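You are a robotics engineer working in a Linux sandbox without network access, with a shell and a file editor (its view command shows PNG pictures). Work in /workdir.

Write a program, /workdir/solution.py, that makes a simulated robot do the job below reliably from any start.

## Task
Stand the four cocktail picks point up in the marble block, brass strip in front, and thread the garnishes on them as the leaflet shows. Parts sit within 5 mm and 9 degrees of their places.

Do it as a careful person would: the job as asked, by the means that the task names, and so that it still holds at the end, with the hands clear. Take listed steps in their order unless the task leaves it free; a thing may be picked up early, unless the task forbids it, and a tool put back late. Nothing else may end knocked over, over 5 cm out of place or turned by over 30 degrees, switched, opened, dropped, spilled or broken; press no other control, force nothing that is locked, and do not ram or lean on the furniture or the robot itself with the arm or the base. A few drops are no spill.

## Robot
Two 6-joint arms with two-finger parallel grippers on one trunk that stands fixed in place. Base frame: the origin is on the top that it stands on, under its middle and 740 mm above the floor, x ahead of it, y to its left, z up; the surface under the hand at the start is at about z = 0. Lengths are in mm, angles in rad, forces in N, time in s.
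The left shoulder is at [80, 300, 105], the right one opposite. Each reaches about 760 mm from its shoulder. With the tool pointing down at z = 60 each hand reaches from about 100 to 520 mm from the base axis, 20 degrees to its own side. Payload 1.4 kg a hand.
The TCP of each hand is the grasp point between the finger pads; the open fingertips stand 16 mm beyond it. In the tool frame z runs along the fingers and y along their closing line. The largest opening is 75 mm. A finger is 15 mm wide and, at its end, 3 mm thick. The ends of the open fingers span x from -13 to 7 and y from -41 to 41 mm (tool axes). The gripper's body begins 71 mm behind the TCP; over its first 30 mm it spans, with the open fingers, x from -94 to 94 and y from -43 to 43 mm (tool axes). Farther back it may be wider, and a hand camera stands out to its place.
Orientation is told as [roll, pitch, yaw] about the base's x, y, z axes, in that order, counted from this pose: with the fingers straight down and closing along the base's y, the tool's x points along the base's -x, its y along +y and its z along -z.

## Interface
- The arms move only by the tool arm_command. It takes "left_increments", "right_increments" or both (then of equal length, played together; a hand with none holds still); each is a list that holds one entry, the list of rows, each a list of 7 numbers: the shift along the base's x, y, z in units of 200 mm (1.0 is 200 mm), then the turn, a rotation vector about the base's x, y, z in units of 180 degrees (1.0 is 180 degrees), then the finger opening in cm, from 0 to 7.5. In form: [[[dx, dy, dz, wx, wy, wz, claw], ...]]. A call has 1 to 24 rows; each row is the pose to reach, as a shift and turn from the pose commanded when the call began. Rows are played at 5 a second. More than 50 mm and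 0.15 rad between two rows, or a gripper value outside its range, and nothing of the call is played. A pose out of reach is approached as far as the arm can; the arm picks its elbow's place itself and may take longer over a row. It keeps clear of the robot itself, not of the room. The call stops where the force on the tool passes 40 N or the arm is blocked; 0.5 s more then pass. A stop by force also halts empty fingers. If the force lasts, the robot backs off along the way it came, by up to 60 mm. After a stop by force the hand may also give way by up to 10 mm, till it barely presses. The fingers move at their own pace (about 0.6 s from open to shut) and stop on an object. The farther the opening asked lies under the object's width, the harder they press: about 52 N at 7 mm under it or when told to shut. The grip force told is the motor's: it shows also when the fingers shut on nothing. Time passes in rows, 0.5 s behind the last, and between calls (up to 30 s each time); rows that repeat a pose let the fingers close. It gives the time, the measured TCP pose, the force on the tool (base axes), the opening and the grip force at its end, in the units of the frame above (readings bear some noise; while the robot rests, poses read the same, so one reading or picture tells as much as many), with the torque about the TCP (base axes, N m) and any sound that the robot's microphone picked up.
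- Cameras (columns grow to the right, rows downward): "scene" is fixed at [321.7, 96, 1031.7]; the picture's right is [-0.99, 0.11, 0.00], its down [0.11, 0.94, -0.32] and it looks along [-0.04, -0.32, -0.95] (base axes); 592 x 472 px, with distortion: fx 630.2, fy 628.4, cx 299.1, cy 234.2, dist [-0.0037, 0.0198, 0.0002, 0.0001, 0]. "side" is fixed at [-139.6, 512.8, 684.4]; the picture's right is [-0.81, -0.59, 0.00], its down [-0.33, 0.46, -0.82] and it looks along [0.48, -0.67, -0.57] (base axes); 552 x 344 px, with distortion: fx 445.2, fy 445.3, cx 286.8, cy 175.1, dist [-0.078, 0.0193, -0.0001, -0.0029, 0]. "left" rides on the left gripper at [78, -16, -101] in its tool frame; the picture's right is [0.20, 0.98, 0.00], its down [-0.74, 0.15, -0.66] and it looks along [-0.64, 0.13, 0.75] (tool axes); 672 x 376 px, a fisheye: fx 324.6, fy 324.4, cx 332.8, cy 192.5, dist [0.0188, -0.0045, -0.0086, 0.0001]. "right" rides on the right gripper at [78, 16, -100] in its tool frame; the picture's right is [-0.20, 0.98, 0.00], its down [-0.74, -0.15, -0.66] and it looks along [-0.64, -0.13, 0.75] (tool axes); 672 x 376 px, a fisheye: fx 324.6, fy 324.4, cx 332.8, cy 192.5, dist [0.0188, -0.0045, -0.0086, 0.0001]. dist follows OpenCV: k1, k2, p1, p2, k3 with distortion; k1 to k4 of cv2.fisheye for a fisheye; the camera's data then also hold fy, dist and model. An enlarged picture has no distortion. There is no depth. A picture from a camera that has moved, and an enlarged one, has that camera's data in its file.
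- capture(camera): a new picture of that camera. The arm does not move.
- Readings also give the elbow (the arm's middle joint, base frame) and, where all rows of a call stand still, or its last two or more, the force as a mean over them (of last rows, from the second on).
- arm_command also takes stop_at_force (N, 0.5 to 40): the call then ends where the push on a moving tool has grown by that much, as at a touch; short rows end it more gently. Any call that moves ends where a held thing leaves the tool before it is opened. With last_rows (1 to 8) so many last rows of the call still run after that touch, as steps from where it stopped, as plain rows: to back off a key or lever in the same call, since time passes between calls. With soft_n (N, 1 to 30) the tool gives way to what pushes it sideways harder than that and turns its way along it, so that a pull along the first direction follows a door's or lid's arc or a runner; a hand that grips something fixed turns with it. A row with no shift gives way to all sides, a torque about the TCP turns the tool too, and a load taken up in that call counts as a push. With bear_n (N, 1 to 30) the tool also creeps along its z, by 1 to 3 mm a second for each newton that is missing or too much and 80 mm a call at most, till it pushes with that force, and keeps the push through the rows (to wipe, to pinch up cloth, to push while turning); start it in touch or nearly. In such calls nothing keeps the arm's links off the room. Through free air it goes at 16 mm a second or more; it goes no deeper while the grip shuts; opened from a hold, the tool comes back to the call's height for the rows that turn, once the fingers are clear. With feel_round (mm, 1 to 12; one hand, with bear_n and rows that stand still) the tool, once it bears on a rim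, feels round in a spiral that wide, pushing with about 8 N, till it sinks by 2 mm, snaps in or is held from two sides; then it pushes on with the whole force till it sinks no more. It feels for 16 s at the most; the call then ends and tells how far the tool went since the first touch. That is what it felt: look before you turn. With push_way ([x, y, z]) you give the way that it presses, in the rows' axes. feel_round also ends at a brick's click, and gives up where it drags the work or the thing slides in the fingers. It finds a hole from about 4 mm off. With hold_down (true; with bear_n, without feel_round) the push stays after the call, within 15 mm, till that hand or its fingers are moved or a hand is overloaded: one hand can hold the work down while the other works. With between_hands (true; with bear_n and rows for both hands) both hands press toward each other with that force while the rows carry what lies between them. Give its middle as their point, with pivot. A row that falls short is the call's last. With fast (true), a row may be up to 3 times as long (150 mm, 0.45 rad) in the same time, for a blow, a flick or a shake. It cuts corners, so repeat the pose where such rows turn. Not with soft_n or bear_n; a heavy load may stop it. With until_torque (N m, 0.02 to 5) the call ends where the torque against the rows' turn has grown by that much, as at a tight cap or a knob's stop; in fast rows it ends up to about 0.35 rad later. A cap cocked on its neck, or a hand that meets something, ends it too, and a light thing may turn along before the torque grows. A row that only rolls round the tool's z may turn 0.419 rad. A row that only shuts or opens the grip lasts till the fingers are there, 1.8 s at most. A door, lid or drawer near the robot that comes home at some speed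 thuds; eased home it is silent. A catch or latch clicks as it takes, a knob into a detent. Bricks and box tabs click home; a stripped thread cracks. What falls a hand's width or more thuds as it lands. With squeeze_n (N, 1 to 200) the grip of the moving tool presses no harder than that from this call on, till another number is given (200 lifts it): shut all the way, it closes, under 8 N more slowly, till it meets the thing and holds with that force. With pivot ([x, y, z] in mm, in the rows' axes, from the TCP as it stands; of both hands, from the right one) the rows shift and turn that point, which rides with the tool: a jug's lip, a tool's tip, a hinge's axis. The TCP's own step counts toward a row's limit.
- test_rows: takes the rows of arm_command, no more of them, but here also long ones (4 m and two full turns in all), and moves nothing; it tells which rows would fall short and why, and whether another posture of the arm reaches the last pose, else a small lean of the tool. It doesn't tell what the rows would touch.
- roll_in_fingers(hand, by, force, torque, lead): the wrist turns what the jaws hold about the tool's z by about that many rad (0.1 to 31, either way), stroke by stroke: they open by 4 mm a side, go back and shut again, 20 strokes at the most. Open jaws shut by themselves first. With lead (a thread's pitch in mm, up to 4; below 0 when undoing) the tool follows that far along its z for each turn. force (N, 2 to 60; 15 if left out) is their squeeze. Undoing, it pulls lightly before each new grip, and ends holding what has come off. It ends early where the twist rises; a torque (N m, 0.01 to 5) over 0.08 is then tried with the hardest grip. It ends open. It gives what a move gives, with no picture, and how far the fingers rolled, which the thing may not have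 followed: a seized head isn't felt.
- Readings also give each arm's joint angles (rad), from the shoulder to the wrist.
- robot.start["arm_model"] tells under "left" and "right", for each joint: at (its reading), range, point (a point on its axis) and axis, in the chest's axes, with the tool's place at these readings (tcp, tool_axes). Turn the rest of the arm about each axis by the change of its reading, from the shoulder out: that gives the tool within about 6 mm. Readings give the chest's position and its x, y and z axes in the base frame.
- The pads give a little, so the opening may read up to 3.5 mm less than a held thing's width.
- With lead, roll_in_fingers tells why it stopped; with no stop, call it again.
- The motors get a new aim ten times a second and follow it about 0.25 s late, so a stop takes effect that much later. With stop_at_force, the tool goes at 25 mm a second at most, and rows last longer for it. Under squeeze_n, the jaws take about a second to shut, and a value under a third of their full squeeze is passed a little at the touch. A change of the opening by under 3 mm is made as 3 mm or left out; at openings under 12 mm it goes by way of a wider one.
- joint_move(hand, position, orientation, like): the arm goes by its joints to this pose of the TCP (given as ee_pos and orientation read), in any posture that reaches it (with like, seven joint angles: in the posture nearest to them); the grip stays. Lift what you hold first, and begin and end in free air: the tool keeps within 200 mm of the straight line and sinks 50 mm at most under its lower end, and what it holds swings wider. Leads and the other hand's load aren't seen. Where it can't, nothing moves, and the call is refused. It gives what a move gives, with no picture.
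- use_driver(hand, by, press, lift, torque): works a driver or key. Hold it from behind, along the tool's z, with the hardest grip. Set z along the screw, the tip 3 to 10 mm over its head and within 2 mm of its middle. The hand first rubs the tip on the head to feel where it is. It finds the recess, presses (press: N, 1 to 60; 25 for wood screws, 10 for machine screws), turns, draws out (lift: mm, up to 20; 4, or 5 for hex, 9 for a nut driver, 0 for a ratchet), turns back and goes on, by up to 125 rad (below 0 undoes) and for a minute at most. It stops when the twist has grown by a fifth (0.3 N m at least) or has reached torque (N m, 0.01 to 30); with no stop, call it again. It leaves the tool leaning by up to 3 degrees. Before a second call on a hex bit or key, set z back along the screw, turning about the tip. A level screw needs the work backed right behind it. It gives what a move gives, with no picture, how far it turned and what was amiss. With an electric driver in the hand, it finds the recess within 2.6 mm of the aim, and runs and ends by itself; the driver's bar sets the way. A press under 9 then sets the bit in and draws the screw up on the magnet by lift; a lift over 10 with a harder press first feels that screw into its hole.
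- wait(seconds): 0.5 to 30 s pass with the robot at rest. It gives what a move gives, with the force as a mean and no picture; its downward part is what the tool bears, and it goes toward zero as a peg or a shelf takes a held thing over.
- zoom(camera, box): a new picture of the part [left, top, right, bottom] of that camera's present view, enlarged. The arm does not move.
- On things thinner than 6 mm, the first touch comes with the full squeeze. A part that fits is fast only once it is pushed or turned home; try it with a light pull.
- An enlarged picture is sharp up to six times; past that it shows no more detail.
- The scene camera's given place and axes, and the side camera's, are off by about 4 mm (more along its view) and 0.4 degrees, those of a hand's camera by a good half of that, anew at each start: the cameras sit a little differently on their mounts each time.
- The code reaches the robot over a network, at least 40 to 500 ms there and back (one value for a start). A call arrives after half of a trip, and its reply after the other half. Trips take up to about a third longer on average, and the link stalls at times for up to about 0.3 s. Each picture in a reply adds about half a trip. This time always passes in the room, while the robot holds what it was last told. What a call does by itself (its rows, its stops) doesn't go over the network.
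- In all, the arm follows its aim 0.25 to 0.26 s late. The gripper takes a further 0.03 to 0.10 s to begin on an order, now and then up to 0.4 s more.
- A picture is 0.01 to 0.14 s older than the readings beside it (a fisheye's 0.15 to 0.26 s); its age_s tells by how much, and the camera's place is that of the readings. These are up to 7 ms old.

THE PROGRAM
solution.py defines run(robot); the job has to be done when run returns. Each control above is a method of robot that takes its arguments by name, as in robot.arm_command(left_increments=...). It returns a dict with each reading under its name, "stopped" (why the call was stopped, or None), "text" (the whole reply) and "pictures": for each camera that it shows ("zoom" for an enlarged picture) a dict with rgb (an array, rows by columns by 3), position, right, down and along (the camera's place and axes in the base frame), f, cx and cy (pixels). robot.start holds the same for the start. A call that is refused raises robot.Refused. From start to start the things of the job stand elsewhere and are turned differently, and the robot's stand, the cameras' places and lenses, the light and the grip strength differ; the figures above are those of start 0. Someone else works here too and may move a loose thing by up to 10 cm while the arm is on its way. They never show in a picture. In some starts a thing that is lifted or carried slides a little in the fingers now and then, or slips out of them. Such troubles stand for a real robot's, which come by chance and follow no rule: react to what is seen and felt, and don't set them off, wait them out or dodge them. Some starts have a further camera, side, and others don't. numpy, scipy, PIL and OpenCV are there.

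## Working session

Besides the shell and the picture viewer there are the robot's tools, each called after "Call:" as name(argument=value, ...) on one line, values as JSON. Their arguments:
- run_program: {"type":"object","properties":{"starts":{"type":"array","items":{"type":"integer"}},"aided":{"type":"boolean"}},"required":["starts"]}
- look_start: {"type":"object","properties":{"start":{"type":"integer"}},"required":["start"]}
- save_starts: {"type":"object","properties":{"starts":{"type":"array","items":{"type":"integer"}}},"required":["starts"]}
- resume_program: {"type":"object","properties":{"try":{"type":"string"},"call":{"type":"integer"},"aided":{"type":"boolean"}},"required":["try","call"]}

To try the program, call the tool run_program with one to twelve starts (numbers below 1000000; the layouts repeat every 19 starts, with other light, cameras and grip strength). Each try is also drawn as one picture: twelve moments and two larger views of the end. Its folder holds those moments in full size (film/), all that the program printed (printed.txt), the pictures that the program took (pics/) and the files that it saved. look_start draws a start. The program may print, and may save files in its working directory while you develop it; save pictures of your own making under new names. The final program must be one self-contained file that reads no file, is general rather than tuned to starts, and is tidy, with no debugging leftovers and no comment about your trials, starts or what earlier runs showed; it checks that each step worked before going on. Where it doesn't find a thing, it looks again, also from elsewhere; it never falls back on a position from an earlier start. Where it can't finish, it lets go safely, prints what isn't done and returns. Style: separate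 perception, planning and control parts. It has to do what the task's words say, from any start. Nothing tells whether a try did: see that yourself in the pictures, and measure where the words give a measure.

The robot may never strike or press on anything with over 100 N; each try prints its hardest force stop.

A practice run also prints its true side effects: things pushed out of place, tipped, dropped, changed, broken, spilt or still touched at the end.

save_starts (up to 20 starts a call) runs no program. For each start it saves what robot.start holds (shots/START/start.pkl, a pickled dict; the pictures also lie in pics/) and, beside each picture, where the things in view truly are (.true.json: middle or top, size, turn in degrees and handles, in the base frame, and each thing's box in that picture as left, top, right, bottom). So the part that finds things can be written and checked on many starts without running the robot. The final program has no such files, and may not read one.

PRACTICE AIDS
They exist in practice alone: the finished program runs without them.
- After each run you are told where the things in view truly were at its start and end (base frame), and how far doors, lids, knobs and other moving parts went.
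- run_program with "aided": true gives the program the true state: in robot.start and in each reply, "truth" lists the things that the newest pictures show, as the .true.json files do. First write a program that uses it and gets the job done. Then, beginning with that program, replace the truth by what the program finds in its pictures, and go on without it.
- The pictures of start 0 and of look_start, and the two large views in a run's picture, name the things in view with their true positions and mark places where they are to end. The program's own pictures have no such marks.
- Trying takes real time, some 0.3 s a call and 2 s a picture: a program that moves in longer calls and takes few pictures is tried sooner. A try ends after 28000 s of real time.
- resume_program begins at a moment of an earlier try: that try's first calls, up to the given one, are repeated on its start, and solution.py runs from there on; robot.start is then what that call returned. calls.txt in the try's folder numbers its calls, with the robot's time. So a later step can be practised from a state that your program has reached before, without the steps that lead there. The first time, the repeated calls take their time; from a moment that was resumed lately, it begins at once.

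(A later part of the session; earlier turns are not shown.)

```bash
cd /workdir && cat src/a_base.py src/b_things.py
```

```text
"""Stands four cocktail picks in the marble block and threads the garnishes on them.

The right arm does the work. It first learns its own kinematic errors from its hand camera,
then measures every part before gripping it, in the fingers, and after setting it. The left
hand holds its camera beside the block, so that each fit is seen from two sides.

Parts of this file: geometry, the things of the job, perception, planning, control, the job.
Lengths are in mm and angles in rad.
"""
from collections import namedtuple
from itertools import islice, product

import cv2
import numpy as np
from scipy import sparse
from scipy.linalg import block_diag
from scipy.sparse.csgraph import connected_components
from scipy.sparse.linalg import spsolve
from scipy.spatial import ConvexHull
from scipy.spatial.transform import Rotation


class Setback(Exception):
    """A step did not work out; it may be tried again."""


# ======================================================================================
# Geometry
# ======================================================================================

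UP = np.array([0.0, 0.0, 1.0])
FINGERS_DOWN = np.diag([-1.0, 1.0, -1.0])
DEG = np.pi / 180


def length(v):
    return np.linalg.norm(v, axis=-1)


def unit(v):
    return v / (length(v)[..., None] + 1e-12)


def skew(v):
    """The matrices that take the cross product with v."""
    return np.cross(np.eye(3), np.asarray(v, float)[..., None, :])


def turn(vector):
    """Rotation matrices from rotation vectors."""
    vector = np.asarray(vector, float)
    angle, k = length(vector)[..., None, None], skew(unit(vector))
    return np.eye(3) + np.sin(angle) * k + (1 - np.cos(angle)) * k @ k


def turn_between(first, second):
    """The rotation vectors, in base axes, that take the first axes to the second."""
    matrix = second @ np.swapaxes(first, -1, -2)
    return Rotation.from_matrix(matrix.reshape(-1, 3, 3)).as_rotvec().reshape(matrix.shape[:-1])


def swing(first, second):
    """The smallest rotation that takes the first direction to the second."""
    axis = np.cross(first, second)
    return turn(unit(axis) * np.arctan2(length(axis), first @ second))


def wrap(angle, period=2 * np.pi):
    return (angle + period / 2) % period - period / 2


def bearing(way):
    return np.arctan2(way[1], way[0])


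def tool_axes(heading, tilt):
    """Tool axes with a level closing line and the fingers tilted toward the heading."""
    heading, tilt = np.asarray(heading)[..., None], np.asarray(tilt)[..., None]
    return turn(heading * UP) @ turn(tilt * [0, -1, 0]) @ FINGERS_DOWN


class Pose:
    """A place p with axes R (as columns), or an array of them."""

    def __init__(self, p, R=np.eye(3)):
        self.p, self.R = np.asarray(p, float), R

    def __matmul__(self, other):
        return Pose(self.p + (self.R @ other.p[..., None])[..., 0], self.R @ other.R)

    def inverse(self):
        return Pose(-self.p @ self.R, self.R.T)

    def outward(self, points):
        """Points given in this frame, told in the frame around it."""
        return np.asarray(points, float) @ self.R.T + self.p

    def inward(self, points):
        return (np.asarray(points, float) - self.p) @ self.R

    def shifted(self, shift):
        return Pose(self.p + shift, self.R)

    @property
    def axis(self):
        return self.R[..., 2]

    @property
    def yaw(self):
        """The turn about the vertical; for the tool, its heading."""
        return np.arctan2(-self.R[..., 0, 1], self.R[..., 1, 1])


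class Solid:
    """The convex hull of some corners."""

    def __init__(self, corners):
        hull = ConvexHull(corners)
        self.corners = hull.points[hull.vertices]
        self.planes = np.unique(hull.equations.round(4), axis=0)

    def distance(self, points):
        """A lower bound of the distance; below zero inside."""
        return (points @ self.planes[:, :3].T + self.planes[:, 3]).max(-1)

    def hides(self, points, eye, margin):
        """Whether the solid, grown by the margin, lies between the eye and each point."""
        outside = points @ self.planes[:, :3].T + self.planes[:, 3] - margin
        rate = (eye - points) @ self.planes[:, :3].T + 1e-9
        crossing = -outside / rate
        enters = np.where(rate < 0, crossing, 0).max(-1)
        leaves = np.where(rate > 0, crossing, 1).min(-1)
        return np.maximum(enters, 0) < np.minimum(leaves, 1)


def box(xs, ys, zs):
    return Solid(list(product(xs, ys, zs)))


def bevelled_box(*ranges):
    """A box with 1 mm taken off its edges."""
    inward = np.array(list(product((1, -1), repeat=3)))
    return Solid(np.vstack([list(product(*ranges)) + inward * axes for axes in 1 - np.eye(3)]))


def ring(radius, z, x=0.0, y=0.0, count=48):
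    angle = np.arange(count) * 2 * np.pi / count
    return np.c_[x + radius * np.cos(angle), y + radius * np.sin(angle), np.full(count, z)]


def rectangle(half_x, y0, y1, z):
    return np.array([[-half_x, y0, z], [half_x, y0, z], [half_x, y1, z], [-half_x, y1, z]], float)


def turned(profile):
    """A convex solid of revolution from (radius, z) pairs."""
    return Solid(np.vstack([ring(radius, z) for radius, z in profile]))


def along_loop(loop, spacing):
    """Evenly spaced points on a closed line, with its direction at each."""
    sides = np.roll(loop, -1, axis=0) - loop
    ends = np.cumsum(length(sides))
    count = max(8, int(ends[-1] / spacing))
    way = (np.arange(count) + 0.5) * ends[-1] / count
    side = np.searchsorted(ends, way)
    direction = unit(sides[side])
    return loop[side] + sides[side] - direction * (ends[side] - way)[:, None], direction


class Kinematics:
    """An arm's nominal chain. All methods take arrays of postures or poses, too."""

    JOINTS = [0, 1, 3, 4, 5, 6]

    def __init__(self, start, side):
        model = start["arm_model"][side]
        chest = Pose(start["chest position"], np.array(start["chest axes"], float).T)
        self.home = np.array(model["at"])[self.JOINTS]
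        self.low, self.high = np.array(model["range"])[self.JOINTS].T
        self.pivots = chest.outward(np.array(model["point"])[self.JOINTS])
        self.axes = unit(np.array(model["axis"])[self.JOINTS] @ chest.R.T)
        axes = Rotation.from_matrix(np.array(model["tool_axes"]).T).as_matrix()
        self.tool = chest @ Pose(model["tcp"], axes)

    def chain(self, q):
        """The tool's pose, and a point on each joint's axis and its direction."""
        link = Pose(np.zeros(q.shape[:-1] + (3,)), np.broadcast_to(np.eye(3), q.shape[:-1] + (3, 3)))
        pivots, axes = [], []
        for joint, (pivot, axis) in enumerate(zip(self.pivots, self.axes)):
            pivots.append(link.R @ pivot + link.p)
            axes.append(link.R @ axis)
            R = turn((q[..., joint, None] - self.home[joint]) * axis)
            link = link @ Pose(pivot - R @ pivot, R)
        return link @ self.tool, np.stack(pivots, -2), np.stack(axes, -2)

    def pose(self, q):
        return self.chain(q)[0]

    def solve(self, pose, near=None):
        """The posture for a pose, whatever the joints' ranges; NaN where the arm is too short."""
        wrist = (pose @ Pose(self.tool.inward(self.pivots[5]))).p - self.pivots[0]
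        q = np.zeros(wrist.shape[:-1] + (6,)) + (self.home if near is None else near)
        if near is None:
            q[..., 0] = np.arctan2(wrist[..., 1], wrist[..., 0]) * self.axes[0, 2]
        for _ in range(30):
            tool, pivots, axes = self.chain(q)
            miss = np.concatenate([pose.p - tool.p, 200 * turn_between(tool.R, pose.R)], -1)
            if length(miss).max() < 0.01:
                break
            slope = np.concatenate([np.cross(axes, tool.p[..., None, :] - pivots), 200 * axes], -1)
            normal = slope @ np.swapaxes(slope, -1, -2) + 10 * np.eye(6)
            step = np.linalg.solve(normal, slope @ miss[..., None])[..., 0]
            q = q + step / np.maximum(1, np.abs(step).max(-1, keepdims=True) / 0.35)
        return np.where(length(miss)[..., None] < 0.5, q, np.nan)

    def slack(self, q):
        """How far the tightest joint is from the end of its range."""
        return np.nan_to_num(np.minimum(q - self.low, self.high - q).min(-1), nan=-1.0)


# ======================================================================================
# The things of the job
# ======================================================================================

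class Shape:
    """Convex solids and lines drawn on them. The origin is under the middle, z is up."""

    def __init__(self, name, solids, marks=(), spacing=1.5, yaws=None, colour=None, bore=()):
        self.name, self.solids, self.spacing, self.colour = name, solids, spacing, colour
        self.yaws = yaws  # the range of turns in which it is looked for; None if it is round
        self.lines = marks
        self.marks = [along_loop(mark, min(spacing, 1.2) if np.ptp(mark[:, 0]) < 15 else spacing) for mark in marks]
        self.bore = [along_loop(mark, 0.3) for mark in bore]  # from above, its shadow shows instead of the marks
        self.corners = np.vstack([solid.corners for solid in solids])
        self.height, self.width = self.corners[:, 2].max(), 2 * self.corners[:, 1].max()
        self.radius = length(self.corners[:, :2]).max()
        self.bounds = box(*zip(self.corners.min(0), self.corners.max(0)))
        self.relief = max([0] + [-solids[0].distance(mark).min() for mark in (*marks, *bore)])  # the marks' depth
        self.skin = np.vstack([self.edges(eye)[0] for eye in ring(1000, 500, count=5)])[::3]

    def edges(self, eye):
        """The points and directions of the outlines and marks that show from the eye."""
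        facing = swing(UP, unit(UP * self.height / 2 - eye))
        loops = list(self.bore if self.bore and facing[2, 2] < -0.7 else self.marks)
        for solid in self.solids:
            seen = (solid.corners - eye) @ facing
            flat = (1000 * seen[:, :2] / seen[:, 2:]).astype(np.float32)
            outline = cv2.convexHull(flat, returnPoints=False)[:, 0]
            loops.append(along_loop(solid.corners[outline], self.spacing))
        points, directions = map(np.vstack, zip(*loops))
        shown = ~self.hides(points, eye, -0.25 - self.relief)
        return points[shown], directions[shown]

    def hides(self, points, eye, margin):
        hidden = self.bounds.hides(points, eye, margin)
        hidden[hidden] = np.any([solid.hides(points[hidden], eye, margin) for solid in self.solids], axis=0)
        return hidden

    def squashed(self, width):
        """The shape pressed to this width along its y."""
        scale = [1, min(width / self.width, 1), 1]
        return Shape(self.name, [Solid(solid.corners * scale) for solid in self.solids],
                     [line * scale for line in self.lines], self.spacing, self.yaws, self.colour)

    def tumbled(self, axes):
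        """The shape as it lies with its own axes turned into these. Its two ends look alike."""
        middle = self.height / 2 * UP
        lie = Pose(((self.corners - middle) @ axes[2]).max() * UP, axes)
        lines = [lie.outward((line - middle) * [1, 1, end]) for line in self.lines for end in (1, -1)]
        return Shape(self.name, [Solid(lie.outward(solid.corners - middle)) for solid in self.solids],
                     lines, self.spacing, (0, np.pi), self.colour)


# A thing's doubt is the covariance of its shift and turn, in its own axes.
Thing = namedtuple("Thing", "shape pose doubt", defaults=[0.0])
Colour = namedtuple("Colour", "hues saturations darkest", defaults=[0.0])  # ranges, the hues in degrees


def middle_of(thing):
    return thing.pose.outward(thing.shape.height / 2 * UP)


def centred(shape, middle, axes=np.eye(3)):
    """A thing with its middle at this place."""
    return Thing(shape, Pose(middle, axes) @ Pose(-shape.height / 2 * UP))


def corners(*things):
    return np.vstack([thing.pose.outward(thing.shape.corners) for thing in things])


def ball(name, radius, height, colour, rim=True, barrel=False):
    """A ball or a barrel with flat ends, bored along its axis. The rim of the upper end may show."""
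    way, bulge = np.linspace(-1, 1, 17), radius - END_RADIUS
    radii = radius - bulge * way ** 2 if barrel else np.sqrt(radius ** 2 - bulge * (radius + END_RADIUS) * way ** 2)
    marks, bore = [ring(MOUTH_RADIUS, height)] + [ring(END_RADIUS, height)] * rim, [ring(2.5, height - 1.1)] * rim
    return Shape(name, [turned(zip(radii, height / 2 * (1 + way)))], marks, colour=colour, bore=bore)


def wheel(name, radius, height, colour):
    """A slice with rings of rind and pith round its bore."""
    marks = [ring(mark, height) for mark in (0.932 * radius, 0.803 * radius, 0.222 * radius, MOUTH_RADIUS)]
    return Shape(name, [turned([(radius, 0), (radius, height)])], marks, 2.0, colour=colour)


def cube(name, side, height, colour):
    half = side / 2
    body = box((-half, half), (-half, half), (0, height))
    marks = [rectangle(half, -half, half, height), ring(3.15, height)]
    return Shape(name, [body], marks, yaws=(-45 * DEG, 45 * DEG), colour=colour)


MOUTH_RADIUS, END_RADIUS = 3.75, 6.1
CHERRY = ball("cherry", 11.35, 19.4, Colour((-35, 14), (0.25, 1)), rim=False)
OLIVE = ball("olive", 10.0, 24.3, Colour((48, 100), (0.3, 1)), barrel=True)
ONION = ball("pearl onion", 10.5, 17.3, Colour((-180, 180), (0, 0.27), 0.45))
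ORANGE = wheel("orange wheel", 25.0, 8.0, Colour((8, 48), (0.25, 1)))
LIME = wheel("lime wheel", 21.0, 8.0, Colour((58, 140), (0.2, 1)))
GINGER = cube("candied ginger", 18.0, 12.8, Colour((14, 39), (0.35, 1)))
PINEAPPLE = cube("pineapple cube", 20.0, 18.0, Colour((39, 65), (0.3, 1)))
TUMBLERS = (CHERRY, OLIVE, PINEAPPLE, GINGER, ONION)  # these may come to rest on their side
GARNISHES = (ORANGE, LIME, *TUMBLERS)

COLLAR_TOP, PICK_LENGTH, SHAFT_RADIUS = 44.0, 118.0, 1.6
PIVOT_HEIGHT = 12.0  # a pick has play in its hole and leans about this point
SHAFT = turned([(SHAFT_RADIUS, 40), (SHAFT_RADIUS, 112), (0.3, PICK_LENGTH)])
PICK = Shape("pick", [turned([(3.0, 0), (4.0, 1), (4.0, 38)]),
                      turned([(6, 35), (7, 36), (7, 43), (6, COLLAR_TOP)]), SHAFT])

# The leaflet: the block's seats from left to right with the brass strip in front, each from the bottom up.
RECIPE = ((PICK, CHERRY, ORANGE, CHERRY), (PICK, GINGER, LIME, CHERRY),
          (PICK, OLIVE, ONION, OLIVE), (PICK, PINEAPPLE, ORANGE, CHERRY))

BLOCK_TOP = 34.0
BLOCK_SEATS = np.array([[x, 8.0, 9.0] for x in (-93, -31, 31, 93)])  # where the picks' feet stand
BLOCK = Shape("marble block", [bevelled_box((-128, 128), (-34.5, 34.5), (0, BLOCK_TOP))],
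              [rectangle(110, -31, -23, BLOCK_TOP + 0.3), rectangle(110, 13, 21.2, -34.8)[:, [0, 2, 1]]]
              + [ring(4.35, BLOCK_TOP - 1.4, x, y) for x, y, _ in BLOCK_SEATS], 4.0, (-135 * DEG, -45 * DEG))

HOLDER_TOP = 26.0
HOLDER_SEATS = np.array([[x, 0.0, 5.0] for x in (-67.5, -22.5, 22.5, 67.5)])
HOLDER_FLATS = np.array([[x, 0.0, HOLDER_TOP] for x in (-45, 0, 45)])  # between its holes
HOLDER = Shape("pick holder", [box((-87.5, 87.5), (-23, 23), (0, HOLDER_TOP))],
               [rectangle(87.5, -23, 23, HOLDER_TOP)] + [ring(5.7, HOLDER_TOP, x, y) for x, y, _ in HOLDER_SEATS],
               4.0, (0, np.pi), Colour((15, 50), (0.2, 1)))

TRAY_FLOOR = 4.0
TRAY = Shape("tray", [box(xs, ys, (TRAY_FLOOR, 9)) for side in (-1, 1) for xs, ys in
                      (((-136, 136), (85.5 * side, 90 * side)), ((140.5 * side, 145 * side), (-81, 81)))],
             spacing=4.0, yaws=(0, np.pi))  # its rim


def finger(side):
    """A finger with its carrier, in the tool's frame when shut."""
    sections = [((-4.5, 4.2), 3, 16), ((-30, 7), 8, -10), ((-62, 7), 19, -40), ((-94, 7), 23, -50), ((-94, 7), 25, -62)]
    corners = [list(product(xs, (0, side * thickness), (z,))) for xs, thickness, z in sections]
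    solids = [Solid(lower + upper) for lower, upper in zip(corners, corners[1:])]
    return Shape("finger", solids + [box((-94, 7), (-side * 40, side * 26), (-71, -61))])


FINGERS = {side: finger(side) for side in (-1, 1)}
FINGER_CORNER = np.array([4.2, 0.0, 16.0])  # the lowest point of the tilted fingers
PAD_MIDDLE = np.array([0.0, 0.0, 11.0])
HAND_BODY = Shape("hand", [box((-94, 8), (-44, 44), (-90, -71)), box((-100, -12), (-32, 32), (-200, -90))])
HAND_CAMERA = Shape("camera", [Solid([(x, y, z) for y in (-1, 35) for x, z in
                                      ((66, -109), (89, -88), (106, -107), (83, -129))]),
                               Solid([(x, y + dy, z + dz) for x, y, z in ((-14, 4, -126), (80, 16, -110))
                                      for dy, dz in product((-6, 6), repeat=2)])])


def hand_things(tool, opening):
    """The fingers and the gripper's body as things."""
    fingers = [Thing(shape, tool @ Pose([0, side * opening / 2, 0])) for side, shape in FINGERS.items()]
    return fingers + [Thing(HAND_BODY, tool)]
```

```bash
cd /workdir && cat src/h_job.py
```

```text
# ======================================================================================
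# The job
# ======================================================================================

Target = namedtuple("Target", "mouth goal")


class Job:
    """Sets the parts one by one, and looks anew at everything after any setback."""

    ATTEMPTS = 6  # for each part
    PICK_SQUEEZE, FOOD_SQUEEZE = 30, 1  # N
    APPROACH, HOVER, ENTRY = 30.0, 12.0, -10.0  # heights of a part's foot over the mouth of its seat
    RELEASE = 4.5  # and over its place

    def __init__(self, robot):
        self.arm, self.setbacks = Arm(robot, "right"), (Setback, robot.Refused)
        self.calibration = self.arm.calibration
        self.eye, self.lookout = Eye(robot, self.arm), Eye(robot, Arm(robot, "left"))
        self.planner, self.scene = Planner(self.calibration), Scene()
        self.held = self.source = None  # the thing in the fingers, in the tool's frame, and where it came from
        self.calibrated = False

    def work(self):
        failures = 0
        while self.scene.missing() and failures < self.ATTEMPTS:
            try:
                self.survey(*OUTLOOKS[max(failures - 1, 0) % len(OUTLOOKS)])
                for seat, shape in self.scene.missing():
                    self.fetch(seat, shape)
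                    self.put(seat, shape)
                    failures = 0
            except self.setbacks as setback:
                print(f"Setback: {setback}")
                failures += 1

    def withdraw(self):
        """Sets down what is still held and takes the hand clear of the work."""
        for step in (self.put_back, self.park):
            try:
                step()
            except self.setbacks as setback:
                print(f"While withdrawing: {setback}")

    # ---- getting about

    def holding(self):
        """Whether the thing that was taken is still in the fingers. If it has left them, they open."""
        if self.held is not None and not self.arm.holds(grip_width(self.held.shape)):
            print(f"The {self.held.shape.name} has left the fingers")
            self.let_go()
        return self.held is not None

    def check_hold(self):
        if not self.holding():
            raise Setback("the part is no longer in the fingers")

    def clear_height(self, axes=FINGERS_DOWN):
        """The TCP's height at which the hand, in these axes, and its load pass over everything."""
        tool = Pose(0 * UP, axes)
        hang = 0.0 if self.held is None else length(self.held.pose.p)
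        return CLEAR_HEIGHT + max(hang, 20.0, -corners(*hand_things(tool, 0), Thing(HAND_CAMERA, tool))[:, 2].min())

    def rise(self):
        if not self.arm.glide(*self.planner.way_up(self.arm.tool, self.clear_height(self.arm.tool.R)), step=20):
            raise Setback("the arm was stopped on its way up")

    def go_over(self, pose):
        self.rise()
        self.arm.travel(*self.planner.way_up(pose, self.clear_height(pose.R))[::-1], pose)

    def park(self):
        self.rise()
        self.arm.travel(self.planner.parking_pose())

    # ---- looking

    def survey(self, veer, post_shift):
        """Takes the hand camera round the work area, and finds everything in its pictures."""
        holding = self.holding()
        self.rise()
        if not holding:
            self.arm.claw = 14
        views = []
        for pose in self.planner.survey_poses(self.clear_height(), veer):
            self.arm.travel(pose)
            views.append(self.eye.look())
        if not self.calibrated:
            for view in views:
                self.calibration.add(view)
            self.calibrated = self.calibration.adjust() > 500
        for view in views:
            self.eye.locate(view)
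        self.scene.take_in(Survey(views))
        self.post_lookout(LOOKOUT + post_shift)

    def post_lookout(self, post):
        """Brings the left hand's camera to the post, and learns from what it sees where it truly stands."""
        lookout, block, planner = self.lookout, self.scene.block, Planner(self.lookout.calibration)
        lookout.arm.glide(*planner.way_up(lookout.arm.tool, post[2]), step=20)
        lookout.arm.travel(planner.lookout_pose(post, block.pose.p))
        others = [*self.scene.things(without=block), *hand_things(self.arm.tool, self.arm.opening)]
        view = lookout.look()
        pose = self.calibration.resect(view)
        if pose is None:
            lookout.orient(view, block, others, 10, 0.045, 60)
        else:
            lookout.correct(view, pose)
        lookout.orient(lookout.look(corners(block)), block, others, 5 if pose is None else 1.5, 0.005, 10)

    def remeasure(self, thing, level, height, others, lean=0.005):
        """Measures the thing in a fresh picture, allowing for so much doubt about its pose."""
        points = corners(thing)
        if thing.shape is PICK:
            points[:, 2] = points[:, 2].clip(20, 90)
        views = [self.eye.look(points)]
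        thing, support = measure(loosened(thing, level, height, 0.03, lean), views, others)
        if not is_there(thing, support, views):
            raise Setback(f"the {thing.shape.name} is not seen where it should be")
        return thing

    def inspect(self, thing):
        """Finds how a garnish lies, by enlarged pictures from several sides."""
        others, views = self.scene.things(without=thing), []
        for view in self.scene.survey.views_round(thing, others):
            self.go_over(view.tool)
            views.append(self.eye.look(corners(thing)))
        thing, support = find_lie(thing, views, others)
        if not is_there(thing, support, views):
            raise Setback(f"the stray {thing.shape.name} is not seen where it should be")
        return thing

    def check_seat(self, seat):
        """Measures the held thing and its seat with both hand cameras. Tells where the seat is for the arm."""
        self.check_hold()
        scene, stack, hole = self.scene, self.scene.stacks[seat], self.scene.hole(seat)
        held = loosened(self.held._replace(pose=self.arm.tool @ self.held.pose), 0.5, 0, 0.01, 0.005)
        if stack:
            base, others = loosened(scene.seated_pick(seat), 0.8, 0.6, 0, 0.03), [scene.block, *stack[1:]]
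            near = self.eye.look(held.pose.p + np.outer([40, -60], UP))
        else:
            base, others = loosened(Thing(BLOCK, scene.block.pose), 0.3, 0.3, 0.002, 0.001), []
            near = self.eye.look(np.array([held.pose.p + 55 * UP, hole - 10 * UP]))
        side = self.lookout.look(np.array([held.pose.p + (30 if stack else 50) * UP, hole - 10 * UP]))
        self.lookout.orient(side, scene.block, [held, *near.screens, *sum(scene.stacks, [])], 0.05, 0.003)
        for shift, lean, guesses in ((2.0, 0.08, 3), (4.0, 0.35, 30)):
            pair = Pairing(slid(held, shift, lean), base, near, side, others)
            if pair.observe(pair.HELD, pair.NEAR, guesses):
                break
        else:
            self.put_back()
            raise Setback(f"the {held.shape.name} is not seen in the fingers")
        pair.observe(pair.HELD, pair.SIDE)
        pair.observe(pair.SEAT, pair.SIDE)
        if not pair.observe(pair.SEAT, pair.NEAR, least=HALF_SEEN):
            raise Setback(f"the {base.shape.name} is not seen where it should be")
        held, base = (pair.expected(thing, pair.NEAR) for thing in (pair.HELD, pair.SEAT))
        self.held = held._replace(pose=self.arm.tool.inverse() @ held.pose)
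        mouth = base.pose.outward(PICK_LENGTH * UP if stack else scene.block.pose.inward(hole))
        return Target(mouth, scene.goal(seat).p + pair.offset)

    # ---- taking a part

    def fetch(self, seat, shape):
        """Takes the farthest loose thing of this shape that there is a grip for, unless one is held already."""
        if self.holding() and self.held.shape.name == shape.name:
            return
        self.put_back()
        scene = self.scene
        alike = [thing for thing in scene.loose if thing.shape is shape]
        for thing in sorted(alike, key=lambda thing: -length(thing.pose.p - self.planner.base)):
            if shape in TUMBLERS and scene.is_stray(thing):
                scene.take_out(thing)
                return self.retrieve(thing, seat)
            plan = self.planner.taking(thing, scene.goal(seat), self.stroke(seat), scene.things(without=thing))
            if plan is not None:
                scene.take_out(thing)
                return self.take(*plan)
        raise Setback(f"no {shape.name} is seen that can be gripped")

    def retrieve(self, thing, seat):
        """Takes a garnish that may have fallen. If it lies on its side or in a tight place, it is first stood up."""
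        scene, shape, others = self.scene, thing.shape, self.scene.things()
        for _ in range(4):
            thing = self.inspect(thing)
            if thing.pose.axis[2] > np.cos(20 * DEG):
                standing = centred(shape, middle_of(thing), turn(thing.pose.yaw * UP))
                plan = self.planner.taking(standing, scene.goal(seat), self.stroke(seat), others)
                if plan is not None:
                    return self.take(*plan)
            plan = scene.holder and self.planner.righting(thing, scene.holder, others)
            if plan is None:
                break
            grip, rest = plan
            heading = turn(grip.yaw * UP)
            lying = centred(shape.tumbled(heading.T @ thing.pose.R), middle_of(thing), heading)
            self.take(lying, grip.inverse() @ lying.pose)
            self.lower(rest)
            self.let_go()
            thing = centred(shape, rest.outward(PAD_MIDDLE) - 4 * UP)
        raise Setback(f"the stray {shape.name} could not be stood up")

    def take(self, thing, hold):
        """Closes in on the thing by two fresh looks, grips it and lifts it."""
        arm, shape, others = self.arm, thing.shape, self.scene.things()
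        self.rise()
        arm.spread(free_opening(shape))
        way = self.planner.way_up(thing.pose @ hold.inverse(), (thing.pose @ hold.inverse()).p[2] + 45)
        self.go_over(way[-1])
        thing = self.remeasure(thing, 2.0, 1.2, others)
        arm.squeeze = self.PICK_SQUEEZE if shape is PICK else self.FOOD_SQUEEZE
        arm.glide((thing.pose @ hold.inverse()).shifted(5 * UP))
        thing = self.remeasure(thing, 0.5, 0.4, others)
        arm.settle(FINGER_CORNER, (thing.pose @ hold.inverse()).outward(FINGER_CORNER), 1.0)
        arm.fingers(0)
        if not arm.holds(grip_width(shape)):
            arm.fingers(free_opening(shape))
            raise Setback(f"the fingers did not close on the {shape.name}")
        self.held, self.source = as_gripped(thing, arm.tool, arm.opening), Source(thing.pose.p, arm.tool.R)
        arm.glide(arm.tool.shifted(LIFT * UP))
        self.check_hold()

    def put_back(self):
        """Stands the held thing, if there is one, where it was taken."""
        if not self.holding():
            return
        tool = self.planner.returning(self.held, self.source, self.scene.things())
        for ahead in (0, 3, -3):
            if self.lower(tool.shifted(ahead * turn(tool.yaw * UP)[:, 0])):
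                break
        self.let_go()

    def lower(self, tool):
        """Brings the held thing gently down with the tool in this pose. Tells whether it got there."""
        arm, foot = self.arm, self.held.pose.p
        self.go_over(self.planner.raised(tool, tool.p[2] + LIFT))
        arm.settle(foot, tool.outward(foot) + LIFT * UP, 1.0)
        arm.glide(tool, stop_at_force=12)
        return arm.tool.p[2] < tool.p[2] + 8

    def let_go(self):
        self.arm.fingers(free_opening(self.held.shape))
        self.held = None

    # ---- setting a part

    def stroke(self, seat):
        """How far a part goes straight down to its place."""
        return (self.scene.mouth(seat) - self.scene.goal(seat).p)[2] + self.APPROACH

    def carrying(self, axes, place):
        """The tool's pose that has the held thing in these axes with its foot at the place."""
        return Pose(place, axes) @ self.held.pose.inverse()

    def put(self, seat, shape):
        """Sets the held thing, lets go, and looks whether it sits in its place."""
        scene = self.scene
        for _ in range(4):
            pose = self.planner.setting(self.held, scene.goal(seat), self.stroke(seat), scene.things())
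            if pose is None:
                self.put_back()
                raise Setback(f"the {shape.name} could not be set as it was held")
            if self.insert(seat, pose.R):
                self.let_go()
                seated = self.remeasure(Thing(shape, scene.goal(seat)), 2.0, 1.5, scene.things(), 0.04)
                scene.stacks[seat].append(seated)
                return
            self.check_hold()
        if shape in TUMBLERS:
            self.put_back()
        raise Setback(f"the {shape.name} did not go in")

    def line_up(self, seat, mouth):
        """Gets the hovering thing in line with the mouth by fresh looks. Gives the mouth, or None if it isn't."""
        arm, tolerance = self.arm, 0.45 if self.held.shape is PICK else 0.7
        for _ in range(5):
            arm.settle(self.held.pose.p, mouth, 0.7, by_dipping=True)
            mouth = self.check_seat(seat).mouth
            foot = self.held.pose.p
            if arm.tool.outward(foot)[2] < mouth[2] + self.HOVER / 3:
                break
            if arm.off_line(foot, mouth) < 1.3 and arm.settle(foot, mouth, tolerance, by_dipping=True):
                return mouth
        return None

    def insert(self, seat, axes):
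        """Brings the held thing down into its seat. Tells whether it went in."""
        arm, axis = self.arm, self.held.pose.axis
        self.go_over(self.carrying(axes, self.scene.mouth(seat) + self.APPROACH * UP))
        mouth = self.check_seat(seat).mouth
        if axis @ self.held.pose.axis < np.cos(5 * DEG):
            return False
        arm.glide(self.carrying(axes, mouth + self.HOVER * UP))
        mouth = self.line_up(seat, mouth)
        if mouth is None:
            return False
        arm.dip(self.held.pose.p, mouth[2] + self.ENTRY)
        mouth, goal = self.check_seat(seat)
        foot = arm.tool.outward(self.held.pose.p)
        if foot[2] > mouth[2] + self.ENTRY / 2 or length((foot - mouth)[:2]) > MOUTH_RADIUS:
            return False
        home = arm.tool.shifted(goal + self.RELEASE * UP - foot)
        arm.glide(home, step=8, stop_at_force=12)
        return length(arm.tool.p - home.p) < 8


def run(robot):
    job = Job(robot)
    job.work()
    job.withdraw()
    for seat, shape in job.scene.missing():
        print(f"Not done: the {shape.name} at seat {seat + 1}")
```

```bash
cd /workdir && cat src/c_camera.py src/e_eye.py src/g_arm.py
```

```text
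# ======================================================================================
# Perception: cameras and the arm's calibration
# ======================================================================================

FAINT_EDGE = 3.0  # grey levels


def camera_pose(picture):
    axes = np.array([picture["right"], picture["down"], picture["along"]]).T
    return Pose(picture["position"], Rotation.from_matrix(axes).as_matrix())


class View:
    """A picture with its lens and the camera's pose."""

    OPPONENT_COLOURS = np.array([[0.33, 0.34, 0.33], [1, -1, 0], [0.4, 0.4, -0.8]], np.float32)

    def __init__(self, picture, pose=None):
        self.rgb = picture["rgb"]
        self.pose = pose or camera_pose(picture)
        self.size = np.array(self.rgb.shape[1::-1])
        self.focal = np.array([picture["f"], picture.get("fy", picture["f"])])
        self.centre = np.array([picture["cx"], picture["cy"]])
        self.model, self.dist = picture.get("model"), picture.get("dist")
        brightness = self.rgb[::8, ::8].mean(-1)
        self.white = 1 + np.median(self.rgb[::8, ::8][brightness >= np.median(brightness)], axis=0)
        self.screens = []  # the things that may stand in the way of the view
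        self._slopes = {}

    @property
    def tones(self):
        return cv2.transform(self.rgb.astype(np.float32), self.OPPONENT_COLOURS)

    def features(self):
        """The rays to the picture's distinct spots, and how each spot looks."""
        sift = cv2.SIFT_create(1500, contrastThreshold=0.015, enable_precise_upscale=True)
        spots, looks = sift.detectAndCompute(cv2.cvtColor(self.rgb, cv2.COLOR_RGB2GRAY), None)
        if not spots:
            return np.zeros((0, 3)), np.zeros((0, 128))
        return self.rays(np.array([spot.pt for spot in spots])), np.sqrt(looks / looks.sum(1, keepdims=True))

    def _distort(self, x):
        r2 = np.minimum((x * x).sum(-1, keepdims=True), 100) + 1e-12
        if self.model == "fisheye":
            angle = np.arctan(np.sqrt(r2))
            return x * angle / np.sqrt(r2) * np.polyval([*self.dist[::-1], 1], angle ** 2)
        if self.dist is None:
            return x
        k1, k2, p1, p2, k3 = self.dist
        r2, p = np.minimum(r2, 2), np.array([p2, p1])
        return x * (np.polyval([k3, k2, k1, 1], r2) + 2 * (x @ p)[..., None]) + r2 * p

    def lens(self, local):
        """The pixels of points given in the camera's frame."""
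        return self._distort(local[..., :2] / np.maximum(local[..., 2:], 1e-3)) * self.focal + self.centre

    def project(self, points):
        return self.lens(self.pose.inward(points))

    def rays(self, pixels):
        """Unit directions in the camera's frame."""
        wanted = (pixels - self.centre) / self.focal
        x = wanted.copy()
        for _ in range(40):
            x *= (length(wanted) / (length(self._distort(x)) + 1e-12))[..., None]
        return unit(np.concatenate([x, np.ones_like(x[..., :1])], -1))

    def shows(self, points, margin=0.7, others=()):
        """Which points lie in the picture and behind nothing."""
        pixels = self.project(points)
        shown = ((pixels > 3) & (pixels < self.size - 4)).all(-1) & (unit(points - self.pose.p) @ self.pose.axis > 0.52)
        for thing in (*self.screens, *others):
            shown[shown] = ~thing.shape.hides(thing.pose.inward(points[shown]), thing.pose.inward(self.pose.p), margin)
        return shown

    def slopes(self, blur):
        """The slope field at about this blur."""
        blur = max(0.8, round(2 * blur) / 2)
        if blur not in self._slopes:
            self._slopes[blur] = slope_field(self.tones, blur)
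        return self._slopes[blur]

    def scale(self, point):
        """Pixels per mm at a point."""
        across = unit(np.cross(point - self.pose.p, self.pose.R[:, 1]))
        return length(self.project(point + across) - self.project(point))


def sample(image, pixels):
    """The image's values at a two-dimensional array of pixels."""
    return cv2.remap(image, pixels.astype(np.float32), None, cv2.INTER_LINEAR, borderMode=cv2.BORDER_REPLICATE)


def slope_field(tones, blur):
    """The squared slope of the tones: its size, and its direction as a vector at twice the angle."""
    smooth = cv2.GaussianBlur(tones, (0, 0), blur)
    x, y = (cv2.Scharr(smooth, -1, *order, scale=np.hypot(blur, 1) / 32) for order in ((1, 0), (0, 1)))
    total = np.ones((1, 3), np.float32)
    return np.dstack([cv2.transform(part, total) for part in (x * x + y * y, x * x - y * y, 2 * x * y)])


def doubled(directions):
    """Unit vectors at twice the angle of the normals to these directions."""
    x, y = np.moveaxis(unit(directions[..., :2]), -1, 0)
    return np.stack([y * y - x * x, -2 * x * y], -1)


def edge_strength(slopes):
    """Slopes scaled so that any distinct edge counts as one, whatever its contrast."""
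    return slopes[..., 1:] / (slopes[..., :1] + FAINT_EDGE ** 2)


class Calibration:
    """How the true joints and the hand camera's mount differ from what is read.

    Each joint has an offset, a gain error, a sag under the hand's weight and some play.
    They are found by a bundle adjustment over features that several hand pictures show.
    """

    PLAY = 0.0027  # the motor's way across half of a joint's play
    SPREAD = np.r_[[0.002, 0.03, 0.03, 0.04, 0.04, 0.08], [0.005] * 6, [0.02] * 6,
                   [0.003, 0.0003, 0.0003, 0.0003, 0.0015, 0.001], [2.5] * 3, [0.005] * 3]
    JITTER = np.array([0.0012, 0.0004, 0.0005, 0.0006, 0.0008, 0.0006])  # left over at any one posture
    PIXEL_NOISE = 0.001  # rad

    def __init__(self, kinematics, mount):
        self.kinematics, self.nominal_mount = kinematics, mount
        self.errors = np.zeros(len(self.SPREAD))
        self.shots, self.matches = [], []
        self.landmarks, self.landmark_of = np.zeros((0, 3)), {}  # the places of the features that fit well

    def _causes(self, q, play):
        """What each of a joint's four errors is multiplied by."""
        tool, pivots, axes = self.kinematics.chain(q)
        weight = (tool @ Pose([-44, 0, -130])).p[..., None, :]
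        lever = (axes * np.cross(UP, weight - pivots)).sum(-1) / 400
        return np.stack([np.ones_like(q), q - self.kinematics.home, lever, play + 0 * q], -2)

    def _deviation(self, q, play):
        return (self._causes(q, play) * self.errors[:24].reshape(4, 6)).sum(-2)

    def joints(self, motors, play=0.0):
        return motors + self._deviation(motors, play)

    def motors(self, joints):
        return joints - self._deviation(joints - self._deviation(joints, 0.0), 0.0)

    @property
    def mount(self):
        """The camera's pose in the tool's frame."""
        return Pose(self.nominal_mount.p + self.errors[24:27], turn(self.errors[27:]) @ self.nominal_mount.R)

    def _matches(self, rays, looks):
        """Pairs of one of these features and one in the pictures so far that look alike."""
        pairs = [np.zeros((0, 2), int)]
        for shot in self.shots:
            unlike = 1 - looks @ shot["looks"].T
            best, second = np.partition(unlike, 1, axis=1)[:, :2].T
            partner = unlike.argmin(1)
            mutual = unlike.argmin(0)[partner] == np.arange(len(rays))
            on_hand = length(rays - shot["rays"][partner]) < 0.01
            good = np.flatnonzero((best < 0.55 * second) & mutual & ~on_hand)
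            pairs.append(np.c_[good, shot["first"] + partner[good]])
        return np.vstack(pairs)

    def add(self, view):
        """Takes in a hand picture and matches its features with those of the earlier ones."""
        rays, looks = view.features()
        if len(rays) > 20:
            first = sum(len(shot["rays"]) for shot in self.shots)
            self.matches.append(self._matches(rays, looks) + [first, 0])
            self.shots.append(dict(rays=rays, looks=looks, first=first, motors=view.motors, play=view.play))

    def resect(self, view):
        """The pose of any camera, by the landmarks that its picture shows; None if these are too few."""
        rays, looks = view.features()
        if len(rays) <= 20:
            return None
        pairs = {(mine, self.landmark_of[theirs]) for mine, theirs in self._matches(rays, looks)
                 if theirs in self.landmark_of}
        if len(pairs) < 15:
            return None
        mine, landmarks = np.array(sorted(pairs)).T
        found, rotation, shift, agreeing = cv2.solvePnPRansac(
            self.landmarks[landmarks], rays[mine, :2] / rays[mine, 2:], np.eye(3), None,
            iterationsCount=500, reprojectionError=0.006, confidence=0.9999)
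        return Pose(shift[:, 0], turn(rotation[:, 0])).inverse() if found and len(agreeing) >= 15 else None

    def adjust(self):
        """Fits the errors to all pictures so far; returns how many sightings agree with the fit."""
        motors, play = (np.array([shot[key] for shot in self.shots]) for key in ("motors", "play"))
        rays, jitter = np.vstack([shot["rays"] for shot in self.shots]), np.zeros_like(motors)
        shots = np.repeat(np.arange(len(self.shots)), [len(shot["rays"]) for shot in self.shots])
        for gate in (0.1, 0.02, 0.006):
            cameras = self.kinematics.pose(self.joints(motors, play) + jitter) @ self.mount
            ways = np.einsum("nij,nj->ni", cameras.R[shots], rays)
            feature, point, places = self._tracks(cameras.p[shots], ways, gate)
            if len(places) < 20:
                return 0
            for _ in range(5):
                misses = self._improve(motors, play, jitter, shots[feature], rays[feature], point, places)
        agrees = misses < 2 * self.PIXEL_NOISE
        sure = np.bincount(point, agrees) > 3
        self.landmarks, number = places[sure], np.cumsum(sure) - 1
        self.landmark_of = dict(zip(feature[sure[point]], number[point[sure[point]]]))
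        return int(agrees.sum())

    def _tracks(self, eye, way, gate):
        """Joins matched features whose rays meet into points; gives the features, their points and the places."""
        a, b = np.vstack(self.matches).T
        meet = np.abs((unit(np.cross(eye[a] - eye[b], way[b])) * way[a]).sum(1)) < gate
        links = sparse.coo_matrix((np.ones(meet.sum()), (a[meet], b[meet])), (len(way),) * 2)
        count, point = connected_components(links, directed=False)
        across = np.eye(3) - way[:, :, None] * way[:, None, :]
        normal, pull, worst = np.zeros((count, 3, 3)), np.zeros((count, 3, 1)), np.zeros(count)
        np.add.at(normal, point, across)
        np.add.at(pull, point, across @ eye[:, :, None])
        places = np.linalg.solve(normal + 1e-9 * np.eye(3), pull)[..., 0]
        np.maximum.at(worst, point, length(unit(places[point] - eye) - way))
        good = (np.bincount(point) > 2) & (np.linalg.eigvalsh(normal)[:, 0] > 0.01) & (worst < 1.5 * gate)
        used = good[point]
        return np.flatnonzero(used), (np.cumsum(good) - 1)[point[used]], places[good]

    def _improve(self, motors, play, jitter, shot, ray, point, places):
        """One Gauss-Newton step on the errors, the jitter and the places, all changed in place."""
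        tools, pivots, axes = self.kinematics.chain(self.joints(motors, play) + jitter)
        cameras = tools @ self.mount
        way, sight = np.einsum("nij,nj->ni", cameras.R[shot], ray), places[point] - cameras.p[shot]
        miss = unit(sight) - way
        usual = max(1.5 * self.PIXEL_NOISE, 2 * np.median(length(miss)))
        weight = 1.5 / np.hypot(usual, length(miss))

        by_place = (np.eye(3) - unit(sight)[:, :, None] * unit(sight)[:, None, :]) / length(sight)[:, None, None]
        sweep = np.cross(axes, cameras.p[:, None] - pivots)
        by_joint = skew(way) @ axes[shot].swapaxes(1, 2) - by_place @ sweep[shot].swapaxes(1, 2)
        by_error = (by_joint[:, :, None] * self._causes(motors, play)[shot, None]).reshape(-1, 3, 24)
        slopes = np.concatenate([by_error, -by_place @ tools.R[shot], skew(way) @ tools.R[shot],
                                 by_joint, by_place], 2) * weight[:, None, None]
        shared, own = len(self.errors), len(self.errors) + jitter.size
        columns = np.c_[np.tile(np.arange(shared), (len(shot), 1)), shared + 6 * shot[:, None] + np.arange(6),
                        own + 3 * point[:, None] + np.arange(3)].repeat(3, axis=0)
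        slope = sparse.csr_matrix((slopes.ravel(), columns.ravel(), np.arange(len(columns) + 1) * columns.shape[1]))
        prior = np.r_[self.SPREAD, np.tile(self.JITTER, len(motors)), np.full(places.size, 1e3)] ** -2
        pull = slope.T @ (miss * weight[:, None]).ravel()
        pull[:own] += prior[:own] * np.r_[self.errors, jitter.ravel()]
        step = spsolve((slope.T @ slope + sparse.diags(prior)).tocsc(), -pull)
        self.errors += step[:shared]
        jitter += step[shared:own].reshape(-1, 6)
        places += step[own:].reshape(-1, 3)
        return length(miss)


class Eye:
    """A hand's camera."""

    def __init__(self, robot, arm):
        self.robot, self.arm, self.calibration = robot, arm, arm.calibration
        self.lens = View(robot.start["pictures"][arm.side])

    def look(self, points=None):
        """A picture from where the hand stands, enlarged on the points if any are given."""
        if points is None:
            picture = self.robot.capture(camera=self.arm.side)["pictures"][self.arm.side]
        else:
            picture = self.robot.zoom(camera=self.arm.side, box=self._box(points))["pictures"]["zoom"]
        view = View(picture)
        view.motors, view.play, view.opening = self.arm.motors, self.arm.play, self.arm.opening
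        self.locate(view)
        return view

    def locate(self, view):
        """Sets the view's pose by the present calibration."""
        view.tool = self.calibration.kinematics.pose(self.calibration.joints(view.motors, view.play))
        view.pose, view.screens = view.tool @ self.calibration.mount, hand_things(view.tool, view.opening)

    def correct(self, view, pose):
        """Takes this to be the camera's true pose, for this view and the next ones."""
        self.calibration.nominal_mount = view.tool.inverse() @ pose
        self.locate(view)

    def orient(self, view, landmark, others, shift, angle, guesses=3):
        """Corrects the camera's pose by a thing whose place is known."""
        spread = np.diag([shift] * 3 + [angle] * 3)
        spread[:3, 3:] = angle * skew(landmark.pose.inward(view.pose.p))
        seen, support = measure(landmark._replace(doubt=spread @ spread.T), [view], others, guesses)
        if support > GLIMPSED:
            self.correct(view, landmark.pose @ seen.pose.inverse() @ view.pose)

    def _box(self, points):
        self.lens.pose = self.arm.tool @ self.calibration.mount
        pixels = self.lens.project(points).clip(0, self.lens.size)
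        half = np.clip(np.ptp(pixels, axis=0).max() / 2 + 20, 56, self.lens.size.min() // 2 - 1)
        middle = np.clip((pixels.min(0) + pixels.max(0)) / 2, half, self.lens.size - half)
        return [int(round(edge)) for edge in (*(middle - half), *(middle + half))]


# ======================================================================================
# Control
# ======================================================================================

class Arm:
    """Moves an arm. Poses are true ones; the calibration turns them into what the motors are told."""

    TRAIL = np.array([5, 10, 8.5, 6.5, 7, 5]) * 1e-3  # how far a moving joint stays behind its aim
    SHOULDER, ELBOW, PITCH, YAW = 1, 2, 3, 4
    ROW_SHIFT, ROW_TURN = 45.0, 0.135

    def __init__(self, robot, side):
        self.robot, self.side, self.kinematics = robot, side, Kinematics(robot.start, side)
        mount = self._read_pose(robot.start).inverse() @ camera_pose(robot.start["pictures"][side])
        self.calibration = Calibration(self.kinematics, mount)
        self.motors, self.play = self.kinematics.home, np.zeros(6)
        self._read(robot.start)
        self.aim, self.claw, self.squeeze = self.motors, min(self.opening, 75.0), 30

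    @property
    def joints(self):
        return self.calibration.joints(self.motors, self.play)

    @property
    def tool(self):
        return self.kinematics.pose(self.joints)

    def _read_pose(self, reply):
        axes = Rotation.from_euler("xyz", reply[f"{self.side}_orientation"]).as_matrix() @ FINGERS_DOWN
        return Pose(reply[f"{self.side}_ee_pos"], axes)

    def _read(self, reply):
        angles = np.array(reply[f"{self.side}_joint angles"])[Kinematics.JOINTS]
        motors = np.nanmean([angles, self.kinematics.solve(self._read_pose(reply), angles)], axis=0)
        self.play = np.clip(self.play + (motors - self.motors) / Calibration.PLAY, -1, 1)
        self.motors, self.opening = motors, reply[f"{self.side}_opening"]

    def _play_rows(self, aims, **options):
        """Gives the motors these aims, one a row. Tells whether all were played."""
        aims = np.clip(aims, self.kinematics.low + 0.005, self.kinematics.high - 0.005)
        for first in range(0, len(aims), 24):
            start, poses = self.kinematics.pose(self.aim), self.kinematics.pose(aims[first:first + 24])
            rows = np.c_[(poses.p - start.p) / 200, turn_between(start.R, poses.R) / np.pi,
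                         np.full(len(poses.p), self.claw / 10)]
            options[f"{self.side}_increments"] = [rows.tolist()]
            reply = self.robot.arm_command(squeeze_n=self.squeeze, **options)
            self._read(reply)
            if reply["stopped"] or "out of reach" in reply["text"]:
                self.aim = self.motors
                return False
            self.aim = aims[first:first + 24][-1]
        return True

    def _follow(self, postures, **options):
        """Goes through the postures, with each moving joint's aim ahead by as much as it trails."""
        offset = self.motors - self.calibration.motors(self.joints)
        aims, lead, last = [self.aim], self.aim - self.motors, self.motors
        for motors in self.calibration.motors(np.array(postures)) + offset:
            share = np.clip((np.abs(motors - self.motors) - 0.002) / 0.006, 0, 1)
            share = np.minimum(share, np.abs(motors - last) / 0.002)
            lead, last = lead + share * (np.sign(motors - last) * self.TRAIL - lead), motors
            aim = motors + lead
            before, after = self.kinematics.pose(aims[-1]), self.kinematics.pose(aim)
            rows = max(length(after.p - before.p) / self.ROW_SHIFT,
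                       length(turn_between(before.R, after.R)) / self.ROW_TURN)
            aims.extend(np.linspace(aims[-1], aim, int(rows) + 2)[1:])
        return self._play_rows(aims[1:] + aims[-1:], **options)

    def _lines(self, start, poses, step):
        """The postures on straight ways from the start posture through the poses."""
        postures = [start]
        for pose in poses:
            first = self.kinematics.pose(postures[-1])
            shift, rotation = pose.p - first.p, turn_between(first.R, pose.R)
            swivel = np.nan_to_num(abs(self.kinematics.solve(pose, postures[-1]) - postures[-1])).max()
            shares = np.linspace(0, 1, int(max(length(shift) / step, swivel / 0.08)) + 2)[1:, None]
            way = Pose(first.p + shares * shift, turn(shares * rotation) @ first.R)
            postures.extend(self.kinematics.solve(way, postures[-1]))
            if self.kinematics.slack(self.calibration.motors(np.array(postures))).min() < -0.03:
                raise Setback("the way is out of reach")
        return postures[1:]

    def _arc(self, start, pose):
        """The postures on a way by the joints to the pose, which nowhere sinks under both ends."""
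        end, first = self.kinematics.solve(pose), self.kinematics.pose(start)
        rows = max(length(pose.p - first.p) / 28, length(turn_between(first.R, pose.R)) / 0.09)
        shares = (1 - np.cos(np.linspace(0, np.pi, int(rows) + 2)[1:, None])) / 2
        postures = start + shares * (end - start)
        for _ in range(3):
            tools, pivots, axes = self.kinematics.chain(postures)
            rise = np.cross(axes[:, 1], tools.p - pivots[:, 1])[:, 2]
            postures[:, 1] += (min(first.p[2], pose.p[2]) - tools.p[:, 2]).clip(0) / rise
        return postures

    def travel(self, first, *further):
        """Swings over to a pose, and goes straight on from there through any further ones."""
        postures = self._arc(self.joints, first)
        if not self._follow([*postures, *self._lines(postures[-1], further, 20)]):
            raise Setback("the arm was stopped on its way")

    def glide(self, *poses, step=12.0, **options):
        """Goes straight through the poses. Tells whether nothing stopped it."""
        return not poses or self._follow(self._lines(self.joints, poses, step), **options)

    def _levers(self, point):
        """Where a point that rides on the tool is, and how each joint moves it."""
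        tool, pivots, axes = self.kinematics.chain(self.joints)
        return tool.outward(point), np.cross(axes, tool.outward(point) - pivots)

    def _correction(self, point, place, by_dipping):
        """The turn of each joint that brings the point to the place, and the shift that each gives it."""
        joints = [self.SHOULDER if by_dipping else self.ELBOW, self.PITCH, self.YAW]
        (here, levers), way = self._levers(point), np.zeros(6)
        used = levers[joints]
        way[joints] = np.linalg.solve(used @ used.T + 200 * np.eye(3), used @ (place - here))
        way[self.SHOULDER] = 0
        return way, way[:, None] * levers

    def off_line(self, point, place):
        """By how much a dip would take a point that rides on the tool past the place."""
        return length(self._correction(point, place, True)[1].sum(0))

    def settle(self, point, place, tolerance, by_dipping=False):
        """Brings a point that rides on the tool to the place, or to where a dip takes it there.

        The wrist does most of this, as its joints slip in the finest steps.
        """
        for _ in range(10):
            way, shifts = self._correction(point, place, by_dipping)
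            if length(shifts.sum(0)) < tolerance:
                return True
            way[length(shifts) < tolerance / 2] = 0
            strain = np.maximum((self.aim - self.motors) * np.sign(way), 0.6 * self.TRAIL)
            push = strain + np.abs(way).clip(0.0015, 0.04)
            self._play_rows([np.where(way != 0, self.motors + np.sign(way) * push, self._relaxed())] * 2)
        return False

    def _relaxed(self):
        """An aim under which no joint slips any further."""
        return self.motors + 0.6 * (self.aim - self.motors)

    def dip(self, point, z):
        """Lowers a point that rides on the tool by the shoulder alone, so that it keeps to its arc."""
        here, levers = self._levers(point)
        start, end = self._relaxed(), self._relaxed()
        way = (z - here[2]) / levers[self.SHOULDER, 2]
        end[self.SHOULDER] = self.motors[self.SHOULDER] + way + np.sign(way) * self.TRAIL[self.SHOULDER]
        self._play_rows([*np.linspace(start, end, 7)[1:], end], stop_at_force=25)

    def holds(self, width):
        """Whether the fingers are shut on something about this wide."""
        return self.claw == 0 and max(0.85 * width - 2, 1.0) < self.opening < width + 1.5

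    def spread(self, opening):
        """Has the next move open the fingers this far, from well below, as they stop most exactly that way."""
        self.claw = opening - 9
        self._play_rows([self.aim] * 2)
        self.claw = opening

    def fingers(self, opening):
        """Opens or shuts the fingers with the arm at rest."""
        self._play_rows([self._relaxed()])
        self.claw = opening
        self._play_rows([self.aim] * 5)
```

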